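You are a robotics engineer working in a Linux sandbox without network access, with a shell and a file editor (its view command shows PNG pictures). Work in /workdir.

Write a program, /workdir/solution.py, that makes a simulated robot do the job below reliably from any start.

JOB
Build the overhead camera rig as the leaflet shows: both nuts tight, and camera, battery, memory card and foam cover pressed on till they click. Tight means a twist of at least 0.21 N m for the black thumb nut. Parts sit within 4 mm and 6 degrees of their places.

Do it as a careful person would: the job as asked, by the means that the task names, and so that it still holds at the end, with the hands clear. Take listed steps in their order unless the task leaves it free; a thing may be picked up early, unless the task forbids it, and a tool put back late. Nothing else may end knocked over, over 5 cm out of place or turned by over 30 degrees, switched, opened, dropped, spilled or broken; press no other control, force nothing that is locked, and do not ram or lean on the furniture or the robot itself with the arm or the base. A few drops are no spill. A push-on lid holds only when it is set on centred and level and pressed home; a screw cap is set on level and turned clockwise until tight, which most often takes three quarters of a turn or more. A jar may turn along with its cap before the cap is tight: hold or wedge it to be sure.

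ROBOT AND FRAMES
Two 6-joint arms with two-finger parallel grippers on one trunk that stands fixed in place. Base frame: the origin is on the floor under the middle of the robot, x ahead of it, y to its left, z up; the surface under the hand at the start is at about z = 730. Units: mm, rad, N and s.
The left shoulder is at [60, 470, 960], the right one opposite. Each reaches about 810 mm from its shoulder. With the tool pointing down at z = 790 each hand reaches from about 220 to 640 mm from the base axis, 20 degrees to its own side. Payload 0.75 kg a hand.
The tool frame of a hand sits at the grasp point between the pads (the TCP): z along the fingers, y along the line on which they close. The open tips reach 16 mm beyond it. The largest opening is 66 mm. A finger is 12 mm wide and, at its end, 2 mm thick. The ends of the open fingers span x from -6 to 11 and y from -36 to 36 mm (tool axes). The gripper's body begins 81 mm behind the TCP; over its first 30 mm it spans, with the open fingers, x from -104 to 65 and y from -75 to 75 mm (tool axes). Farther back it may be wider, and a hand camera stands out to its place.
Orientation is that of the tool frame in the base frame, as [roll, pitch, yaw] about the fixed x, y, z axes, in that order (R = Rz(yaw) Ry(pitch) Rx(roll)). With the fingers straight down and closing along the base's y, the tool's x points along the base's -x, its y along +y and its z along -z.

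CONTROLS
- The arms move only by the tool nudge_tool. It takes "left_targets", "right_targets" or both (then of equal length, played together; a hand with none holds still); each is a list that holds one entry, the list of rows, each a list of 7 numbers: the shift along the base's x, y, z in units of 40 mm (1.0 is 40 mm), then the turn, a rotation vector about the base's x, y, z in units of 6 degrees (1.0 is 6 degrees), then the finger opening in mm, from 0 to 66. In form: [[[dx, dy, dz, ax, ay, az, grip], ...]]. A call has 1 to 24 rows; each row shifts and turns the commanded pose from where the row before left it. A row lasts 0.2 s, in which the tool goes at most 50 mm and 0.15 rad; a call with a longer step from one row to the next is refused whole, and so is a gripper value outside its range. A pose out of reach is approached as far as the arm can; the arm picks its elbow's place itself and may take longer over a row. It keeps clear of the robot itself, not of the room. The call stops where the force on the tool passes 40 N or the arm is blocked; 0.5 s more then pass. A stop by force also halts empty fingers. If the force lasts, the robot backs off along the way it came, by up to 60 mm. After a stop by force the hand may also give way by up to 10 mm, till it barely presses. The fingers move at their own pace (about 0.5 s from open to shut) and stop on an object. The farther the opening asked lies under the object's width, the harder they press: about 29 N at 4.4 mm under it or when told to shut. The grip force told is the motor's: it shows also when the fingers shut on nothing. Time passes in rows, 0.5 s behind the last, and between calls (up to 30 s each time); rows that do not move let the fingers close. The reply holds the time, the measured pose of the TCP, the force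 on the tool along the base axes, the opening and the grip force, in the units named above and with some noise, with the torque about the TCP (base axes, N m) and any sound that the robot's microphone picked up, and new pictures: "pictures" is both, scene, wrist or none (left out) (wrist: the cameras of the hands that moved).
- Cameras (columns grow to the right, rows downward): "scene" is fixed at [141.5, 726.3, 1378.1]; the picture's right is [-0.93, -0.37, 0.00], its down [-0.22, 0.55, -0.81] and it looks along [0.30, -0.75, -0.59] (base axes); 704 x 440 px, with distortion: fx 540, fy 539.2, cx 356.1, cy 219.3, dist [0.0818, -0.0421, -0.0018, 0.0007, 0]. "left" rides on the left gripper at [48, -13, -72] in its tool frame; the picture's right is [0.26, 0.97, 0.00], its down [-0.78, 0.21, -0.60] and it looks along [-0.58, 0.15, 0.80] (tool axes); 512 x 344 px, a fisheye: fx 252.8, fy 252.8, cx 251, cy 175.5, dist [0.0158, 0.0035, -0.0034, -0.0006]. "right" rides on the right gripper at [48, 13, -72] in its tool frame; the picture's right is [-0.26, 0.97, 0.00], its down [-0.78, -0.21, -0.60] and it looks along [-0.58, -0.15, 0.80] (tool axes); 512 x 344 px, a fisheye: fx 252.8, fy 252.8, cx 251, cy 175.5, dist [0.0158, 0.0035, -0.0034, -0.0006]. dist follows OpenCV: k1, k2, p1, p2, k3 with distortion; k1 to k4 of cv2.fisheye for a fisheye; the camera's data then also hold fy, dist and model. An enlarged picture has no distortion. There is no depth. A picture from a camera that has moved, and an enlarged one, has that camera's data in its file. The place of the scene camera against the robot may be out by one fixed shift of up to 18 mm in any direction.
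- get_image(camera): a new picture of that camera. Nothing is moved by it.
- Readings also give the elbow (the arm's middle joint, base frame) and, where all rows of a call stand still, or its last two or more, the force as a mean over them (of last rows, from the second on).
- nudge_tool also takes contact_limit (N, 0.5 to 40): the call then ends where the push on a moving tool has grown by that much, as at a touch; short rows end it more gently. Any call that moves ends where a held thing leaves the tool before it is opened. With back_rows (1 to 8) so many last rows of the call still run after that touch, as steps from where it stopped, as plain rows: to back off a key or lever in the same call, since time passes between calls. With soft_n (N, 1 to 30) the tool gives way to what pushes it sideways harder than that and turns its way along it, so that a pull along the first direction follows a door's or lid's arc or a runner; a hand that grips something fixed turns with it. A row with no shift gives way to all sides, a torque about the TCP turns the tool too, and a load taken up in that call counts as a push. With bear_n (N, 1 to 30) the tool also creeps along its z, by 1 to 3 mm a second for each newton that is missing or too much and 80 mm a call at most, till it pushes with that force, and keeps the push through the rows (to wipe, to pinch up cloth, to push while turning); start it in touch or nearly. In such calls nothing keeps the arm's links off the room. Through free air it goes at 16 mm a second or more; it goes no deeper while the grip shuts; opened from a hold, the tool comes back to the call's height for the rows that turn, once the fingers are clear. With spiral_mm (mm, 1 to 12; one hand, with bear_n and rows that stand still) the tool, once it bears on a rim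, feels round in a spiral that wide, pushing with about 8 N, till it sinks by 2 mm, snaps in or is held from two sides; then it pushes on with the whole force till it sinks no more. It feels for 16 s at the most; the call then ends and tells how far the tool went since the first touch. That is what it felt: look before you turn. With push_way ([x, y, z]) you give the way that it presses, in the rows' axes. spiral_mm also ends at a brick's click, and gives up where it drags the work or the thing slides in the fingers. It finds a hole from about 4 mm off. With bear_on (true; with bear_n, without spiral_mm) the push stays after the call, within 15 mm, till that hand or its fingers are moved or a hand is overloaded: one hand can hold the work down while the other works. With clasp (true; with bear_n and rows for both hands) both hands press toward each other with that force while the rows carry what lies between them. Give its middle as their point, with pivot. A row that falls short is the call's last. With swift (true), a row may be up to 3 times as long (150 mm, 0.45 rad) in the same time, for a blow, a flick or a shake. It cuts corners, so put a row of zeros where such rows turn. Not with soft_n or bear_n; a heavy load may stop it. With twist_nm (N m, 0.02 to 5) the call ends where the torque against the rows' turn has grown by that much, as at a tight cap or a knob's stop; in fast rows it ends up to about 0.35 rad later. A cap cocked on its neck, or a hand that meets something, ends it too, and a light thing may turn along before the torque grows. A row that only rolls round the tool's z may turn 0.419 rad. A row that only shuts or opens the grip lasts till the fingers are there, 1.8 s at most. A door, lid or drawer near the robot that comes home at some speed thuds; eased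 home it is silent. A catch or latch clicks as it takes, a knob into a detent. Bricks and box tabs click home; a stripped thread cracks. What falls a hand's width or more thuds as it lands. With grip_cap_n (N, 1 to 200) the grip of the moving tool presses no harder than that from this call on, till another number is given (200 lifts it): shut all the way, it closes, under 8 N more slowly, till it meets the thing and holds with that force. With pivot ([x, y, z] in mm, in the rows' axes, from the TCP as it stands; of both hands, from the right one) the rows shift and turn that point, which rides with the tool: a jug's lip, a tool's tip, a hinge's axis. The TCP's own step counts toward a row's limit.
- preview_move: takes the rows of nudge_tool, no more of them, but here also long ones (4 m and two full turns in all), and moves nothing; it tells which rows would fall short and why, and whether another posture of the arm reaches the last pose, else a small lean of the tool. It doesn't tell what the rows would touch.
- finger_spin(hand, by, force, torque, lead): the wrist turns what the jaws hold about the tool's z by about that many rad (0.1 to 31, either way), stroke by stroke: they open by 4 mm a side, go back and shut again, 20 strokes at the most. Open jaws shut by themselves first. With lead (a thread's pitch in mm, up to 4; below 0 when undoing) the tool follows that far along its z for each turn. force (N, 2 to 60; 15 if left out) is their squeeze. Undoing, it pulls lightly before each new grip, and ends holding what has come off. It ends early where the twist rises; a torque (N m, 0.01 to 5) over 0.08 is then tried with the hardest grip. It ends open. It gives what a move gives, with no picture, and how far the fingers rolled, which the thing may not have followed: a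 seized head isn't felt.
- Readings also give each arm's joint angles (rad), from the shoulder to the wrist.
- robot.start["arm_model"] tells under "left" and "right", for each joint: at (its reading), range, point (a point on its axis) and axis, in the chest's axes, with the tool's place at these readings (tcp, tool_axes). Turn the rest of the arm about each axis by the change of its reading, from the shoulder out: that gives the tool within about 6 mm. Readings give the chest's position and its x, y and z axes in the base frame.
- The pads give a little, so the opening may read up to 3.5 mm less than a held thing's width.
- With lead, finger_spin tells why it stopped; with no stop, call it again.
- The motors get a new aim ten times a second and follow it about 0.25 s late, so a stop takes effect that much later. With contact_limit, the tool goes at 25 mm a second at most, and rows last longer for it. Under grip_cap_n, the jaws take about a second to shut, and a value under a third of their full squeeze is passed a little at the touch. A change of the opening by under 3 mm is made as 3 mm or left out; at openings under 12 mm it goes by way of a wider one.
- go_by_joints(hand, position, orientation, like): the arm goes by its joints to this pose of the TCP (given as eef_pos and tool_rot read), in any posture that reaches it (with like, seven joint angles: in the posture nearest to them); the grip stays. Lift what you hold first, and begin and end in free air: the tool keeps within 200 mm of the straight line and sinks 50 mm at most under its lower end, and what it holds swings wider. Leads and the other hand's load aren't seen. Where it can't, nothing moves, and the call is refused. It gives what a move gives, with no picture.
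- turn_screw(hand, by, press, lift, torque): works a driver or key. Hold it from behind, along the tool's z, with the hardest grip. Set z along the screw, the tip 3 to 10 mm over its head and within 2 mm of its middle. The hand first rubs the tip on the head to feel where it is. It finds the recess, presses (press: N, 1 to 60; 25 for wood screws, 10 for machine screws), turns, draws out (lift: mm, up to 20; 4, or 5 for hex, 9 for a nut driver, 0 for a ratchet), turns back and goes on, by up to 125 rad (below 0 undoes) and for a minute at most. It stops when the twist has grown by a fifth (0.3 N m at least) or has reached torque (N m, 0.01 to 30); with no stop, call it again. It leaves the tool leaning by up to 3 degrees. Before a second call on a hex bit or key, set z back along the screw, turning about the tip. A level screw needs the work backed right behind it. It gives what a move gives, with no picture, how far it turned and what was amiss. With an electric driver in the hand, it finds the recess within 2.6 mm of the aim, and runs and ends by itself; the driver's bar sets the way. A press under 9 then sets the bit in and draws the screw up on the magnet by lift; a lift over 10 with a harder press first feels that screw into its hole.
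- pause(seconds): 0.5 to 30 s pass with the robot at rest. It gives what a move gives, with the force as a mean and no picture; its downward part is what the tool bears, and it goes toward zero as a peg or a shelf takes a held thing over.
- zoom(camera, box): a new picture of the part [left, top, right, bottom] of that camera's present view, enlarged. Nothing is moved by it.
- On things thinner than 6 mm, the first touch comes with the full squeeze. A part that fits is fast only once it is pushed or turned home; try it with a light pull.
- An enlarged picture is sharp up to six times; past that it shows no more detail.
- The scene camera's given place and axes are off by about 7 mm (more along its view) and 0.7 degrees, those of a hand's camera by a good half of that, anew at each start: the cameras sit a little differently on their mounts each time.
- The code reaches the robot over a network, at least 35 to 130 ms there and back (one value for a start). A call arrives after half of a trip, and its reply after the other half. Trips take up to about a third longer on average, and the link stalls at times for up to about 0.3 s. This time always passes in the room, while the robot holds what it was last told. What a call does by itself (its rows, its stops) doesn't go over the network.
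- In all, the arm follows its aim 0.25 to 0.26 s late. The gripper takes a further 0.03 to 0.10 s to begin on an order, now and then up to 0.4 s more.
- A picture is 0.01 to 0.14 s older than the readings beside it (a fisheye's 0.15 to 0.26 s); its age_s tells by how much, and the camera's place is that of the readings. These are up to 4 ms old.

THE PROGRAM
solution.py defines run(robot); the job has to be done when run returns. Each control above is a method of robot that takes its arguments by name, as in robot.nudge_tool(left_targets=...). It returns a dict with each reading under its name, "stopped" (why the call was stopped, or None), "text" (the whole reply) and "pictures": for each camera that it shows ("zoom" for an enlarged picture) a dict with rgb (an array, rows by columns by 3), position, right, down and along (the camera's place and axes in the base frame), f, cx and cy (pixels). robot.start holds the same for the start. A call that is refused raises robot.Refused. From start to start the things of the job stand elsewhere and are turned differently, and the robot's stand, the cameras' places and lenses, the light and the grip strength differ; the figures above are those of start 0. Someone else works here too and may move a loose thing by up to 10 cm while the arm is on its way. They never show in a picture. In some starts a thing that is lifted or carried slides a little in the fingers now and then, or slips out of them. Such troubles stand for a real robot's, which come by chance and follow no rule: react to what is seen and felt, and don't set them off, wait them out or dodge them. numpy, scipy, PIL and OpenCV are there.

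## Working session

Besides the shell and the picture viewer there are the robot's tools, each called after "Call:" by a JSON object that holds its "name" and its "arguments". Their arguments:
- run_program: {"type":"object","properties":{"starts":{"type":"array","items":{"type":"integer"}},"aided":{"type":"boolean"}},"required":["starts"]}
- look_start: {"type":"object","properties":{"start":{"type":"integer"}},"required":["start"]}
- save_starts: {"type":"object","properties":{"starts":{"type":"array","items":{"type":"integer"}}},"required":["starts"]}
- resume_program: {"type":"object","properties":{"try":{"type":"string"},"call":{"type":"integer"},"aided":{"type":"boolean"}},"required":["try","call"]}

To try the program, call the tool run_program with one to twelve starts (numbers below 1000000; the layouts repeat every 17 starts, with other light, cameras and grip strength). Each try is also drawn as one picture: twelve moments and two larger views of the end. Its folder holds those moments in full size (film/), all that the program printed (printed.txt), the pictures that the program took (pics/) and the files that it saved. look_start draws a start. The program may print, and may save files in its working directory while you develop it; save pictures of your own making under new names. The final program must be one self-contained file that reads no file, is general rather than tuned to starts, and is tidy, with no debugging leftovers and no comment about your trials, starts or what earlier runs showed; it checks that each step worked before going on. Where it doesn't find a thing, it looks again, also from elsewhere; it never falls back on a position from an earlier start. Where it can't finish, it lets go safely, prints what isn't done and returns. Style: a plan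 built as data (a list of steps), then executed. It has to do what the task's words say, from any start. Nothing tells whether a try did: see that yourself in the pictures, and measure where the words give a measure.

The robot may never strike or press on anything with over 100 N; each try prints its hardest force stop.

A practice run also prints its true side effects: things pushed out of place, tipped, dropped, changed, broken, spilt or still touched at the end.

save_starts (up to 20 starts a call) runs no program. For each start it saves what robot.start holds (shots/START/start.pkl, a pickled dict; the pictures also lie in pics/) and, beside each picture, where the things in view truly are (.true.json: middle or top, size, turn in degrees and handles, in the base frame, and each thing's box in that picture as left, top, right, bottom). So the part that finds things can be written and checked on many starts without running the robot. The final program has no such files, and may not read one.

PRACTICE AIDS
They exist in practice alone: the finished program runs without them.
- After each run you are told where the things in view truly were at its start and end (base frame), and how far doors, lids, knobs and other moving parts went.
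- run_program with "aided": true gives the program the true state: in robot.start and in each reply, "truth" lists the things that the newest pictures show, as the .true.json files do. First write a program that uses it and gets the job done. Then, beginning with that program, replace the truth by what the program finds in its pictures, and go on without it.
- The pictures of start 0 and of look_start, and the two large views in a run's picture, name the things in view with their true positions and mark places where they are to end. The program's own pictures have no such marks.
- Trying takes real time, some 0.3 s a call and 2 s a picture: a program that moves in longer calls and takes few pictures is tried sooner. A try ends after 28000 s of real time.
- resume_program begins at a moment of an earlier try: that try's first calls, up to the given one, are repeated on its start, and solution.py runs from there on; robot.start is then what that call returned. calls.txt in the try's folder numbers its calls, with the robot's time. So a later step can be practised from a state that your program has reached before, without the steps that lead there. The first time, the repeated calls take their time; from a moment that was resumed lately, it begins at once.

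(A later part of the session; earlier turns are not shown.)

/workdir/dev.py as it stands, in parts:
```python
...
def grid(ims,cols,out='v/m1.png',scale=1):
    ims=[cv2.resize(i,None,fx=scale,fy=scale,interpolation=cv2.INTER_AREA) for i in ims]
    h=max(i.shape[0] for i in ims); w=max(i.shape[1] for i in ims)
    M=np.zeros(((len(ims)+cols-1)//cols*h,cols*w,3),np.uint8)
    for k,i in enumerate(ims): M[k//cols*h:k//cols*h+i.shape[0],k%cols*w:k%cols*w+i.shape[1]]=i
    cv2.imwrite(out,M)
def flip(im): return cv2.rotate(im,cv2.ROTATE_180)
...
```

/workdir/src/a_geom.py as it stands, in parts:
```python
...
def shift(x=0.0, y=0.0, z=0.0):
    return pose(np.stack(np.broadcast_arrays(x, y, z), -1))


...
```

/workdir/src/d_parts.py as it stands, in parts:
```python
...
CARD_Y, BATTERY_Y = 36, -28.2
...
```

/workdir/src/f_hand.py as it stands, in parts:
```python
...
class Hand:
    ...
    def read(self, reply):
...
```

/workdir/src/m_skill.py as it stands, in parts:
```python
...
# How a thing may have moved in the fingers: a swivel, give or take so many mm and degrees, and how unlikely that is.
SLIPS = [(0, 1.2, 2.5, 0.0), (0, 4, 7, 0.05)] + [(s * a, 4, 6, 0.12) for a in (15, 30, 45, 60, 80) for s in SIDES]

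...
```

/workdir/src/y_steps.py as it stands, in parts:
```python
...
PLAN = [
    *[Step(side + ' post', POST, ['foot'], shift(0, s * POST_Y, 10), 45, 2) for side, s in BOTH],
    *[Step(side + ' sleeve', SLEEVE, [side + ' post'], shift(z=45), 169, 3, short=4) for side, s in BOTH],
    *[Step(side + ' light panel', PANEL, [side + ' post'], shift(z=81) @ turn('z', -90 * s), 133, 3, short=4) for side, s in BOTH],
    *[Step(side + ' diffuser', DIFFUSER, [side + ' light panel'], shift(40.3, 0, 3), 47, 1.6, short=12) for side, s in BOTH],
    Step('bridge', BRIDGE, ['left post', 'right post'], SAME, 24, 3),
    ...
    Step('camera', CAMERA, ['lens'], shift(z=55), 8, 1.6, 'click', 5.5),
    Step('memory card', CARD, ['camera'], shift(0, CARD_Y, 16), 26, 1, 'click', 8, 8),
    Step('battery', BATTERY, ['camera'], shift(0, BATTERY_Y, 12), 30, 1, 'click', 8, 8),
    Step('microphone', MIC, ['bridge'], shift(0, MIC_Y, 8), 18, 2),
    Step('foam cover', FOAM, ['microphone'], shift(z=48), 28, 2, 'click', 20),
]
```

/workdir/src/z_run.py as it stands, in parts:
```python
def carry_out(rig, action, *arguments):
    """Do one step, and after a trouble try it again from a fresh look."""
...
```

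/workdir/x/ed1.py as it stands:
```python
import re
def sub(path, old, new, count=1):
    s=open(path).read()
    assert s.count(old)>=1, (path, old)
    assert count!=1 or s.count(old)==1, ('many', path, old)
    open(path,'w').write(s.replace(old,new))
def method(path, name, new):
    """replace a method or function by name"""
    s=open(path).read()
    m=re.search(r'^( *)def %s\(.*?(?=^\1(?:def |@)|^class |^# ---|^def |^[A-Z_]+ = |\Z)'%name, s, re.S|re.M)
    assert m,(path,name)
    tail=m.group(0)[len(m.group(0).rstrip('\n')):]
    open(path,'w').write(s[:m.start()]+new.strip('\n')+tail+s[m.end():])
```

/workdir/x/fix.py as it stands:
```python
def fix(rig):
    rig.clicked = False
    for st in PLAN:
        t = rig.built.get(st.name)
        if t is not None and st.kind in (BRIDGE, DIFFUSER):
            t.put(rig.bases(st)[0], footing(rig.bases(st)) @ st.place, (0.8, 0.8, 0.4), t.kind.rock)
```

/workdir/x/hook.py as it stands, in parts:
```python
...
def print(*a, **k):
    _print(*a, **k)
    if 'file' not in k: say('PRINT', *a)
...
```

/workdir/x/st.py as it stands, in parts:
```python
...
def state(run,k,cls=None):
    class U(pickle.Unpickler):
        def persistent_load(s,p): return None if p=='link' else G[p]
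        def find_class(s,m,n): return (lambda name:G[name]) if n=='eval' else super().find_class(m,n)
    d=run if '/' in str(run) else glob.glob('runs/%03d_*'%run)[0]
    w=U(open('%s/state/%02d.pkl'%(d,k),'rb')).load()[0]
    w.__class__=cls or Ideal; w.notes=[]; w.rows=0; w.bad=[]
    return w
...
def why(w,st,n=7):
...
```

View /workdir/v/m1.png

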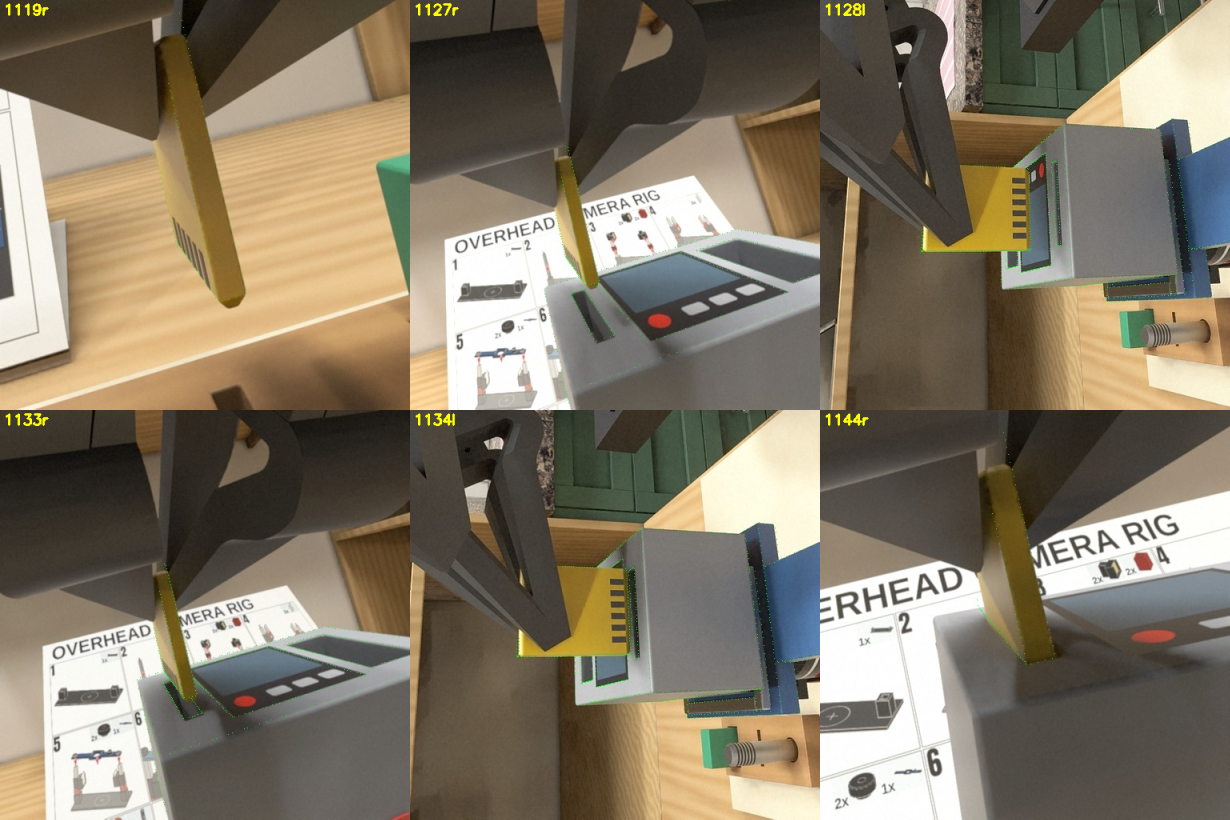

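```bash
cd /workdir && for r in 002_start1 003_start0 004_start0 005_start0; do echo $r; ls runs/$r/pics/*.png runs/$r/*.png | head -40 | xargs -n1 basename | tr '\n' ' '; echo; done; grep -n "zoom" runs/003_start0/calls.txt | head -20 | cut -c1-150
```

```text
002_start1
000_left.png 000_right.png 000_scene.png 
003_start0
film.png 000_left.png 000_right.png 000_scene.png 002_right.png 002_scene.png 003_zoom.png 004_zoom.png 
004_start0
film.png 000_left.png 000_right.png 000_scene.png 001_left.png 001_right.png 001_scene.png 002_zoom.png 003_zoom.png 004_zoom.png 005_zoom.png 006_zoom.png 007_zoom.png 008_zoom.png 009_zoom.png 010_zoom.png 011_zoom.png 012_zoom.png 013_zoom.png 
005_start0
film.png 000_left.png 000_right.png 000_scene.png 002_right.png 002_scene.png 003_zoom.png 004_right.png 005_zoom.png 006_zoom.png 007_zoom.png 008_zoom.png 009_zoom.png 010_zoom.png 011_zoom.png 012_zoom.png 013_zoom.png 014_zoom.png 015_zoom.png 016_zoom.png 
3:3 1.9 s zoom
4:4 1.9 s zoomls: cannot access 'runs/002_start1/*.png': No such file or directory
```

```bash
cd /workdir && cat > x/n5.py <<'EOF'
from dev import *
ims=[cv2.imread('runs/005_start0/pics/%03d_zoom.png'%k) for k in range(5,17)]
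grid([cv2.resize(i,(512,512)) for i in ims],6,scale=0.42)
EOF
./py x/n5.py
```

```text
(no output)
```

View /workdir/v/m1.png

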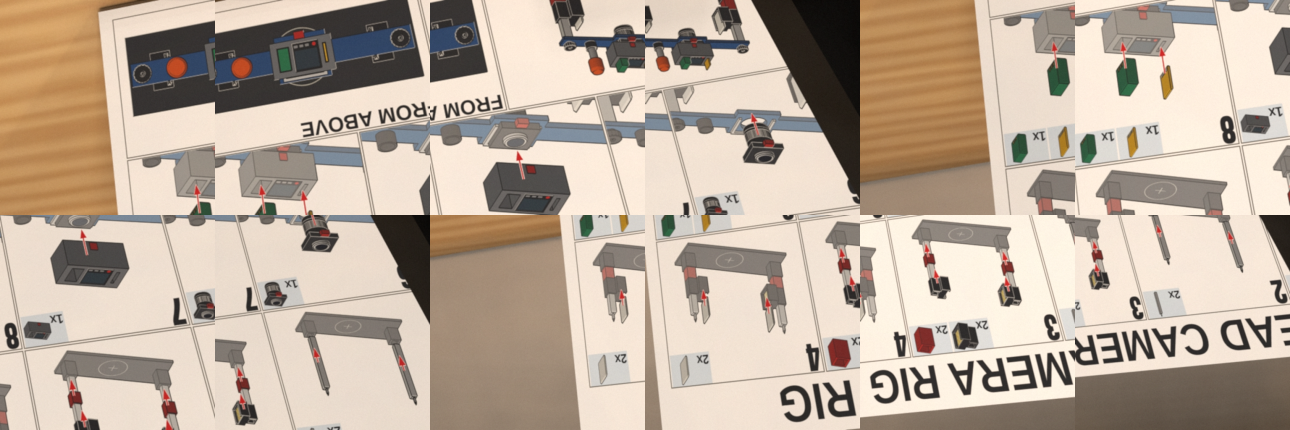

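```bash
cd /workdir && cat > x/n5.py <<'EOF'
from dev import *
a=cv2.imread('runs/005_start0/pics/008_zoom.png'); b=cv2.imread('runs/005_start0/pics/010_zoom.png')
A=cv2.resize(a[0:256,0:256],(640,640),interpolation=cv2.INTER_CUBIC); B=cv2.resize(b[0:300,0:300],(640,640),interpolation=cv2.INTER_CUBIC)
grid([flip((255*(i/255.)**.7).astype(np.uint8)) for i in (A,B)],2)
EOF
./py x/n5.py
```

```text
(no output)
```

View /workdir/v/m1.png

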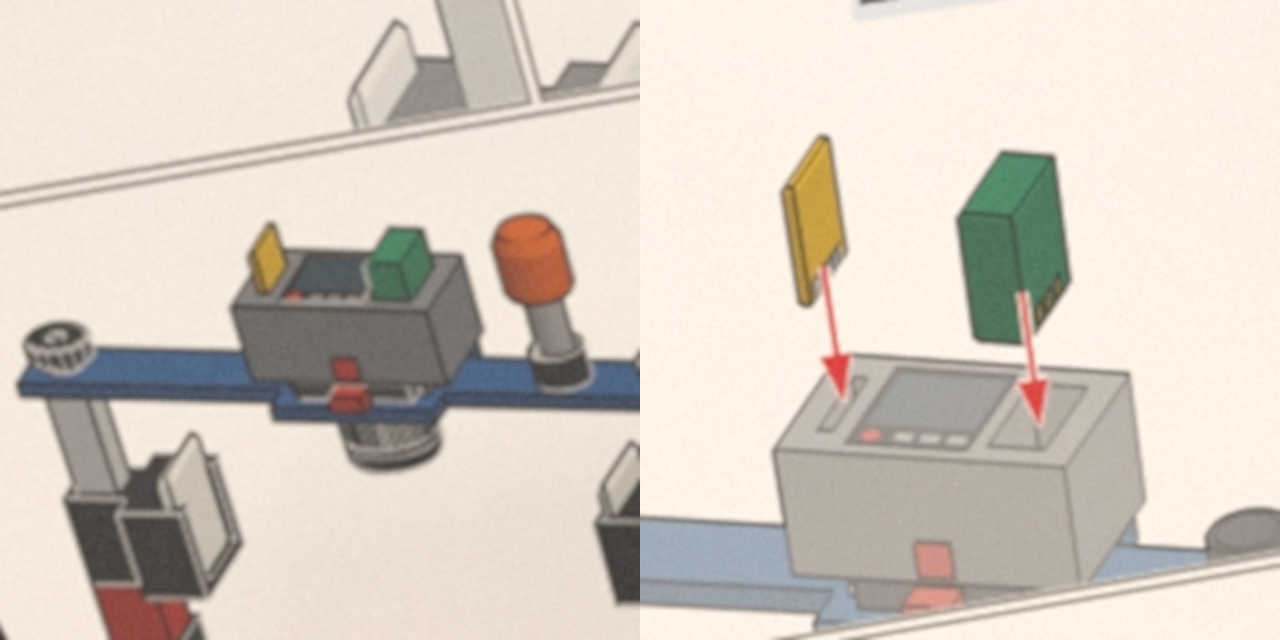

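```bash
cd /workdir && cat > x/ed2.py <<'EOF'
exec(open('x/ed1.py').read())
Y='src/y_steps.py'
sub(Y, "shift(0, CARD_Y, 16), 26, 1, 'click', 8, 8)", "shift(0, CARD_Y, 26), 16, 1, 'click', 11)")
sub(Y, "shift(0, BATTERY_Y, 12), 30, 1, 'click', 8, 8)", "shift(0, BATTERY_Y, 21), 21, 1, 'click', 14)")
sub(Y, "shift(z=48), 28, 2, 'click', 20)", "shift(z=54), 22, 2, 'click', 15)")
sub('src/m_skill.py', "(s * a, 4, 6, 0.12)", "(s * a, 4, 6, 0.1 + a / 500)")
EOF
./py x/ed2.py; cat > x/n3.py <<'EOF'
exec(open('x/st.py').read())
w=state(40,15)
for st in PLAN[13:15]:
    why(w,st,7); w.notes=[]; carry_out(w,w.mount,st); print('==>',w.notes)
EOF
./py x/n3.py | cut -c1-200 | grep -v left;  ./py build.py x/hook.py x/fix.py
```

```text
memory card at [ 583.72 -362.    747.65] -1 seat [514.21 -36.96 985.9 ] near [('tray', array([ 0., -0.])), ('microphone', array([ 0., 50.])), ('battery', array([ -0., -50.]))]
  right firsts 0,34,90/0/0.7 0,34,90/60/0.7 0,34,90/-8/0.8 0,34,90/8/0.8 0,38,90/60/0.8 0,38,90/8/0.9 0,38,90/0/0.9 (43)
  right lasts  0,34,90/75/0.8 0,38,90/75/0.8 0,38,90/83/0.9 0,38,90/68/0.9 0,34,90/83/0.9 0,38,90/60/1.0 0,38,90/53/1.1 (32)
==> ['r60', 'c0.3']
battery at [ 583.41 -412.34  749.48] 0 seat [ 514.39 -101.13  980.63] near [('tray', array([ 0., 50.])), ('microphone', array([  1., 100.]))]
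  right firsts 0,37,90/0/0.4 0,37,90/8/0.4 0,32,90/0/0.5 0,37,90/60/0.5 0,37,90/-8/0.5 0,32,90/60/0.5 0,37,90/15/0.5 (41)
  right lasts  0,37,90/-68/0.5 0,37,90/-60/0.6 0,37,90/-75/0.7 0,41,90/-68/0.7 0,41,90/-60/0.8 0,41,90/-75/0.8 0,37,90/-52/0.8 (31)
==> ['r68', 'c0.3']
```

Call:
{"name": "resume_program", "arguments": {"try": "036_start3", "call": 1039}}

```text
start 3: the program ran to its end; ended at 1794 s after 242 calls; force stops 0; side effects: none; picture: runs/041_start3/film.png
truly, at the start (base frame, mm): rig foot middle [518.0, -70.0, 769.0], turned -90.0 degrees; rig post middle [588.0, 260.0, 854.0], turned -90.0 degrees; spacer sleeve middle [284.0, -42.0, 760.0], turned 157.0 degrees; light panel middle [482.0, 164.0, 767.0], turned 142.0 degrees; diffuser middle [363.0, 281.0, 778.0], turned -90.0 degrees; rig post middle [588.0, 180.0, 854.0], turned -90.0 degrees; spacer sleeve middle [290.0, -98.0, 760.0], turned 158.0 degrees; light panel middle [487.0, 282.0, 767.0], turned -76.0 degrees; diffuser middle [363.0, 231.0, 778.0], turned -90.0 degrees; camera bridge middle [368.0, -70.0, 769.0], turned -90.0 degrees; camera lens middle [482.0, -305.0, 773.0], turned -90.0 degrees; microphone middle [588.0, -310.0, 784.0], turned -90.0 degrees; black thumb nut middle [297.0, -174.0, 750.0], turned 136.0 degrees; black thumb nut middle [296.0, -320.0, 750.0], turned 163.0 degrees; film camera middle [480.0, -451.0, 763.0], turned 111.0 degrees; camera battery middle [588.0, -410.0, 771.0], turned -90.0 degrees
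truly, at the end (base frame, mm): rig foot middle [518.0, -70.0, 769.0], turned -90.0 degrees; rig post middle [518.0, 80.0, 859.0], turned -91.0 degrees; spacer sleeve middle [518.0, 80.0, 815.0], turned 180.0 degrees; light panel middle [518.0, -204.0, 858.0], turned 89.0 degrees; diffuser middle [517.0, 39.0, 869.0], turned -91.0 degrees; rig post middle [518.0, -220.0, 859.0], turned 179.0 degrees; spacer sleeve middle [518.0, -219.0, 815.0], turned -91.0 degrees; light panel middle [518.0, 64.0, 858.0], turned -91.0 degrees; diffuser middle [519.0, -178.0, 869.0], turned -91.0 degrees; camera bridge middle [518.0, -70.0, 955.0], turned -90.0 degrees; camera lens middle [511.0, -71.0, 935.0], turned -90.0 degrees; microphone middle [519.0, -165.0, 988.0], turned -135.0 degrees; black thumb nut middle [518.0, 80.0, 958.0], turned 115.0 degrees; black thumb nut middle [518.0, -220.0, 958.0], turned 9.0 degrees; film camera middle [517.0, -71.0, 981.0], turned -89.0 degrees; camera battery middle [518.0, -99.0, 1001.0], turned -89.0 degrees
trouble: stopped in row 15 (right hand): the held thing left the tool; the commanded pose is now the measured one
trouble: stopped in row 4 (right hand): the held thing left the tool; the commanded pose is now the measured one
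trouble: the foam cover is not where it was
^^^^^^^^^^^^^^^^^^^^^^^^^^^^^^^^^^^^^^^^^^^^^^^^^^^^^^^^
  File "solution.py", line 2164, in carry_out
    raise Lost('gave up after repeated trouble')
<run_path>.Lost: gave up after repeated trouble
```

```bash
cd /workdir; sed -n '/STEP 15/,$p' runs/041_start3/log.txt | grep -v "look\|glide\|drive\|watch" | cut -c1-140 | head -120
```

```text
1611.3 #1111 STEP 15 memory card cpu 6
1611.3 #1111   pick memory card at [ 583.8 -362.   747.7]: right tilt 60 at [ 0.  0. 38.] w4 cost 0.8
1625.1 #1118     shut 2.9 (w 4) force 33.1
1626.8 #1120     hold r open 2.9 0.85 0.86 moved [-0.4  1.3  0.2] [ 0.8 -0.1 -2.9]
1626.8 #1120   insert right tilt 62 at [ 1.5 -0.1 35.2] w4 cost 0.5
1647.5 #1127     hold r open 2.9 0.86 0.88 moved [-0.  -1.6  0. ] [ 2.2 -0.   3.2]
1650.1 #1135    slide from 21.3 error [0.31 0.25]
1650.1 #1135    lowest -3.0
1651.2 #1136     lead1 z 1044.0 err [ 0.  -0.5 -1.6 -0.1  0.1 -0.1] F [2.5 4.6 0.3] M [-0.01  0.05 -0.06]
1652.0 #1137     lead1 z 1040.5 err [-0.3 -0.2  0.1  0.1 -0.3 -0.1] F [0.4 2.8 1.7] M [ 0.04  0.02 -0.02]
1652.8 #1138     lead1 z 1037.0 err [-0.3 -0.   1.9  0.2 -0.4 -0.1] F [1.2 2.3 1.7] M [ 0.04  0.04 -0.06]
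1653.6 #1139     lead1 z 1033.5 err [-0.4  0.1  3.9  0.3 -0.4 -0.3] F [0.2 0.9 2.2] M [ 0.01  0.07 -0.06]
1654.4 #1140     lead1 z 1030.0 err [-0.3 -0.3  4.4  0.4 -0.5 -0.2] F [-0.1  1.5  1.4] M [ 0.01  0.04 -0.1 ]
1654.4 #1140    slid True to 8.2 error [0.07 0.68]
1655.8 #1141     push F [1.2 1.1 5. ] M [ 0.09 -0.02  0.09] at [ 515.2  -37.1 1031.5]
1657.1 #1142   REPLY None ['heard: snap']
1657.1 #1142     push F [2.6 4.7 8.2] M [ 0.09 -0.03 -0.07] at [ 515.3  -37.3 1026.7]
1658.1 #1143    pressed True to 0.8 error [0.88 0.59]
1660.7 #1147    seen height -0.2 off [-0.8 -0.2 -0.2 -0.4 -0.3 -0.3] camera 0.75 (3.6,0.2); memory card 0.89 (1.2,0.7)
1660.7 #1147 STEP 16 battery cpu 8
1660.7 #1147   pick battery at [ 583.7 -412.2  749.5]: right tilt 68 at [ 0.  0. 41.] w18 cost 0.9
1672.2 #1154     shut 16.9 (w 18) force 24.4
1674.0 #1156     hold r open 16.9 0.73 0.73 moved [ 0.  -0.9 -0.1] [-1.2 -0.1 -3.2]
1674.0 #1156   insert right tilt 67 at [-0.9 -0.1 37.2] w18 cost 0.7
1681.1 #1159     hold r open 16.9 0.71 0.72 moved [-0.1  0.1  0. ] [-0.  -0.  -0.3]
1687.3 #1171    slide from 24.9 error [0.22 0.23]
1687.3 #1171    lowest 0.0
1688.1 #1172     lead1 z 1040.2 err [-0.2 -0.2  1.3 -0.   0.1 -0. ] F [0.3 0.7 0.9] M [-0.05 -0.02 -0.11]
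1688.8 #1173     lead1 z 1036.7 err [-0.5 -0.   3.8  0.2 -0.2 -0. ] F [0.9 0.5 3. ] M [-0.02  0.03 -0.09]
1689.7 #1174     lead1 z 1033.2 err [-0.   0.6  2.6  0.2 -0.2  0.1] F [1.8 1.1 2.1] M [ 0.01 -0.06 -0.09]
1690.5 #1175     lead1 z 1029.7 err [-0.   0.5  5.   0.3 -0.5  0.2] F [0.8 0.8 3.2] M [ 0.01 -0.02 -0.07]
1692.7 #1176     lead8 z 1034.7 err [-0.2  0.7 -0.9  0.2  0.   0. ] F [ 0.1 -0.7  2.3] M [ 0.1  -0.01  0.12]
1694.9 #1177     lead8 z 1034.7 err [ 0.9  0.6 -0.9  0.2  0.2  0. ] F [-0.5 -1.5  1.3] M [ 0.03 -0.05  0.12]
1697.1 #1178     lead8 z 1034.7 err [-0.4  0.2 -1.   0.5  0.2  0.1] F [ 0.8 -1.1  2.1] M [ 0.1  -0.03  0.11]
1697.1 #1178    slid False to 14.9 error [0.79 0.56]
1698.1 #1180     hold r open 16.9 0.71 0.71 moved [ 0.1 -0.9 -0.2] [-0.8  0.3  1.9]
1702.4 #1190    slide from 25.0 error [0.26 0.28]
1702.4 #1190    lowest -2.0
1703.2 #1191     lead1 z 1042.1 err [-0.5  0.1  0.8  0.  -0.1  0.1] F [ 0.6 -0.4  0.8] M [-0.02  0.01 -0.08]
1703.9 #1192     lead1 z 1038.6 err [ 0.1  0.1  1.8 -0.  -0.1  0.1] F [ 0.5  0.5 -0.1] M [-0.02 -0.02 -0.12]
1704.7 #1193     lead1 z 1035.1 err [ 0.4  0.4  1.6  0.1 -0.3  0.1] F [0.4 1.2 2.8] M [ 0.01  0.03 -0.09]
1705.5 #1194     lead1 z 1031.6 err [ 0.5  0.5  4.   0.  -0.5  0.1] F [0.1 0.1 2.6] M [-0.04 -0.01 -0.11]
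1707.7 #1195     lead8 z 1035.6 err [ 0.6  0.  -1.4  0.2  0.3  0.3] F [-0.8 -3.   2.6] M [-0.02 -0.03  0.07]
1709.9 #1196     lead8 z 1035.6 err [ 0.8  0.  -1.1  0.2  0.3  0.2] F [-0.8 -2.   2.3] M [ 0.08 -0.02  0.08]
1712.1 #1197     lead8 z 1035.6 err [ 0.8 -0.  -1.   0.4  0.4  0.3] F [-1.  -2.5  1.5] M [0.04 0.   0.12]
1712.1 #1197    slid False to 14.1 error [0.6  0.64]
1713.0 #1199     hold r open 16.9 0.73 0.73 moved [-0.1 -0.5 -0.1] [-0.2 -0.1  0. ]
1716.6 #1208    slide from 25.5 error [0.17 0.19]
1716.6 #1208    lowest -2.0
1717.4 #1209     lead1 z 1042.6 err [-0.6 -1.1  0.1  0.2  0.1 -0.1] F [0.1 0.1 1.4] M [ 0.03  0.04 -0.08]
1718.2 #1210     lead1 z 1039.1 err [ 0.3 -0.1 -0.8  0.1  0.  -0.1] F [ 0.3 -0.1  0.1] M [-0.04  0.02 -0.12]
1718.9 #1211     lead1 z 1035.6 err [ 0.1  0.   0.8  0.1 -0.1 -0. ] F [ 0.4 -1.   1.1] M [-0.02  0.05 -0.06]
1719.7 #1212     lead1 z 1032.1 err [ 0.5 -0.   3.   0.2 -0.4  0.1] F [-0.1  0.1  2.7] M [-0.04 -0.03 -0.1 ]
1720.5 #1213     lead1 z 1028.6 err [ 1.  -0.2  5.1  0.1 -0.6  0.1] F [-0.4 -2.   4.5] M [ 0.05 -0.01  0.08]
1720.5 #1213    slid True to 13.1 error [1.42 0.65]
1721.9 #1214     push F [1.7 0.1 4.6] M [ 0.   -0.09 -0.06] at [ 511.4  -99.9 1027.8]
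1723.3 #1215     push F [ 1.2 -0.7  9.6] M [-0.09 -0.05 -0.11] at [ 512.1  -99.9 1026. ]
1724.7 #1216     push F [ 1.  -0.4 13.7] M [-0.04 -0.04 -0.08] at [ 512.2 -100.1 1024.8]
1726.0 #1217   REPLY None ['heard: snap']
1726.0 #1217     push F [ 2.3 -0.4 14.7] M [-0.08 -0.23 -0.12] at [ 512.4  -99.8 1020. ]
1727.0 #1218    pressed True to -0.1 error [0.89 0.34]
1729.8 #1222    seen height -0.8 off [-0.3 -0.8 -0.8 -0.9  0.1  0.1] camera 0.71 (2.8,0.4); battery 0.92 (1.9,0.7)
1729.8 #1222 STEP 17 microphone cpu 12
1729.8 #1222   pick microphone at [ 582.7 -311.3  746.3]: right tilt 23 at [ 0.  0. 60.] w18 cost 0.2
1741.0 #1229     shut 16.7 (w 18) force 22.4
1742.8 #1231     hold r open 16.7 0.77 0.77 moved [-0.6  0.2  0.2] [ 0.1  0.1 -0.7]
1742.8 #1231   insert right tilt 23 at [-0.1 -0.6 58.9] w18 cost 0.1
1751.1 #1234     hold r open 16.7 0.79 0.79 moved [ 0.1  0.  -0. ] [-0.  0. -0.]
1754.1 #1242    slide from 22.8 error [0.67 0.21]
1754.1 #1242    lowest -3.0
1755.3 #1243     lead1 z 1029.0 err [ 0.   0.4  0.   0.1  0.2 -0.2] F [4.1 2.9 0.4] M [-0.01  0.09  0.01]
1756.1 #1244     lead1 z 1025.5 err [-0.1  0.3 -2.7  0.   0.1 -0.1] F [3.8 3.3 0.3] M [-0.05  0.08 -0.02]
1756.9 #1245     lead1 z 1022.0 err [ 0.3 -0.3 -1.1 -0.1  0.  -0.1] F [-0.4 -0.9 -0.3] M [0.   0.01 0.01]
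1757.7 #1246     lead1 z 1018.5 err [-0.  -0.4  0.7 -0.1  0.  -0.1] F [ 0.3  0.8 -0.1] M [-0.02  0.07  0.02]
1758.5 #1247     lead1 z 1015.0 err [ 0.1  0.2  1.9 -0.1  0.  -0.1] F [ 2.   1.1 -0.1] M [-0.05  0.01  0.03]
1759.4 #1248     lead1 z 1006.7 err [ 1.3  0.8  2.2  0.4 -0.7  0. ] F [-1.1 -0.5  7.3] M [0.07 0.   0.03]
1759.4 #1248    slid True to -0.7 error [2.33 0.81]
1762.3 #1253    seen height 0.1 off [ 0.3  0.1  0.1  0.   0.2 -0.1] bridge 0.78 (1.0,0.1); microphone 0.73 (1.3,0.1)
1762.3 #1253 STEP 18 foam cover cpu 14
1762.3 #1253   pick foam cover at [ 365.8 -445.9  741.3]: right tilt -45 at [ 0.  0. 24.] w33 cost 0.3
1772.7 #1260     shut 26.2 (w 33) force 5.1
1774.0 #1262     hold r open 26.2 0.64 0.63 moved [0.1 0.1 0.1] [-0.7 -0.8  3. ]
1774.0 #1262   insert right tilt -45 at [-0.3 -1.2 26. ] w33 cost 0.2
1777.7 #1263   REPLY stopped in row 15 (right hand): the held thing left the tool; the commanded pose is now the measured one []
1777.7 #1264     anchor right [409.7, -373.4, 897.6] [-1.1, -0.1, -1.0] [-0.01, -0.01, 0.01]
1778.5 #1264 PRINT trouble: stopped in row 15 (right hand): the held thing left the tool; the commanded pose is now the measured one
1781.9 #1267     judge foam cover wide 0.75/0.79 0.70/0.73 0.50/0.50 [ 426. -390.  758.]
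1781.9 #1268     judge foam cover close 0.74/0.73 0.68/0.66 0.67/0.66 [ 427. -389.  758.]
1781.9 #1268   scan right missing []
1781.9 #1268   pick foam cover at [ 411.9 -398.5  757.8]: right tilt 53 at [ 0.  0. 19.] w33 cost 1.1
1790.6 #1276   REPLY stopped in row 4 (right hand): the held thing left the tool; the commanded pose is now the measured one []
1790.6 #1277     anchor right [431.3, -387.5, 753.7] [-0.7, 0.4, -0.8] [0.03, -0.09, 0.01]
1791.4 #1277 PRINT trouble: stopped in row 4 (right hand): the held thing left the tool; the commanded pose is now the measured one
1792.7 #1278   pick foam cover at [ 412.  -398.3  757.8]: right tilt 53 at [ 0.  0. 19.] w33 cost 1.1
1794.1 #1281 PRINT trouble: the foam cover is not where it was
1794.1 #1281 Traceback (most recent call last):
  File "solution.py", line 2313, in run
    carry_out(rig, *([rig.survey], [rig.draw_foot])[k] if k < 0 else (rig.mount, PLAN[k]))
    ~~~~~~~~~^^^^^^^^^^^^^^^^^^^^^^^^^^^^^^^^^^^^^^^^^^^^^^^^^^^^^^^^^^^^^^^^^^^^^^^^^^^^^
  File "solution.py", line 2164, in carry_out
    raise Lost('gave up after repeated trouble')
<run_path>.Lost: gave up after repeated trouble
```

View /workdir/runs/041_start3/film.png

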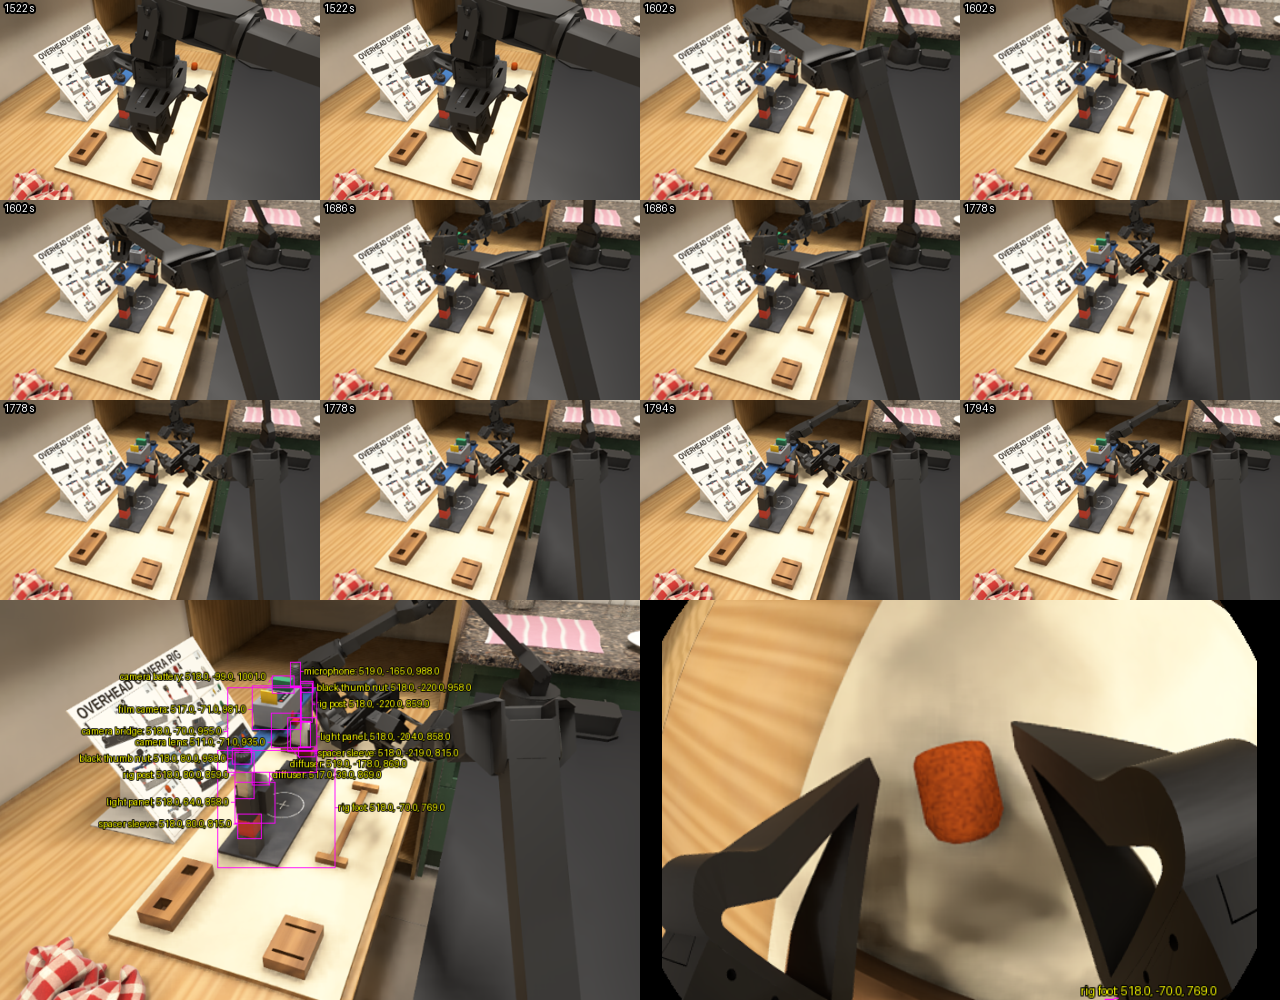

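```bash
cd /workdir && ls && wc -l src/* && cat opt.json
```

```text
build.py
dev.py
montage.py
opt.json
pics
py
runs
shots
solution.py
src
start0
v
x
zm.py
    85 src/a_geom.py
   121 src/b_mesh.py
   218 src/c_pic.py
   153 src/d_parts.py
   112 src/e_belief.py
   250 src/f_hand.py
    98 src/g_cell.py
    95 src/h_look.py
   158 src/i_route.py
   178 src/j_find.py
   192 src/k_plan.py
   170 src/m_skill.py
   300 src/n_fit.py
    23 src/y_steps.py
    19 src/z_run.py
  2172 total
{"until": 19, "resume": "runs/036_start3/state/13.pkl"}
```

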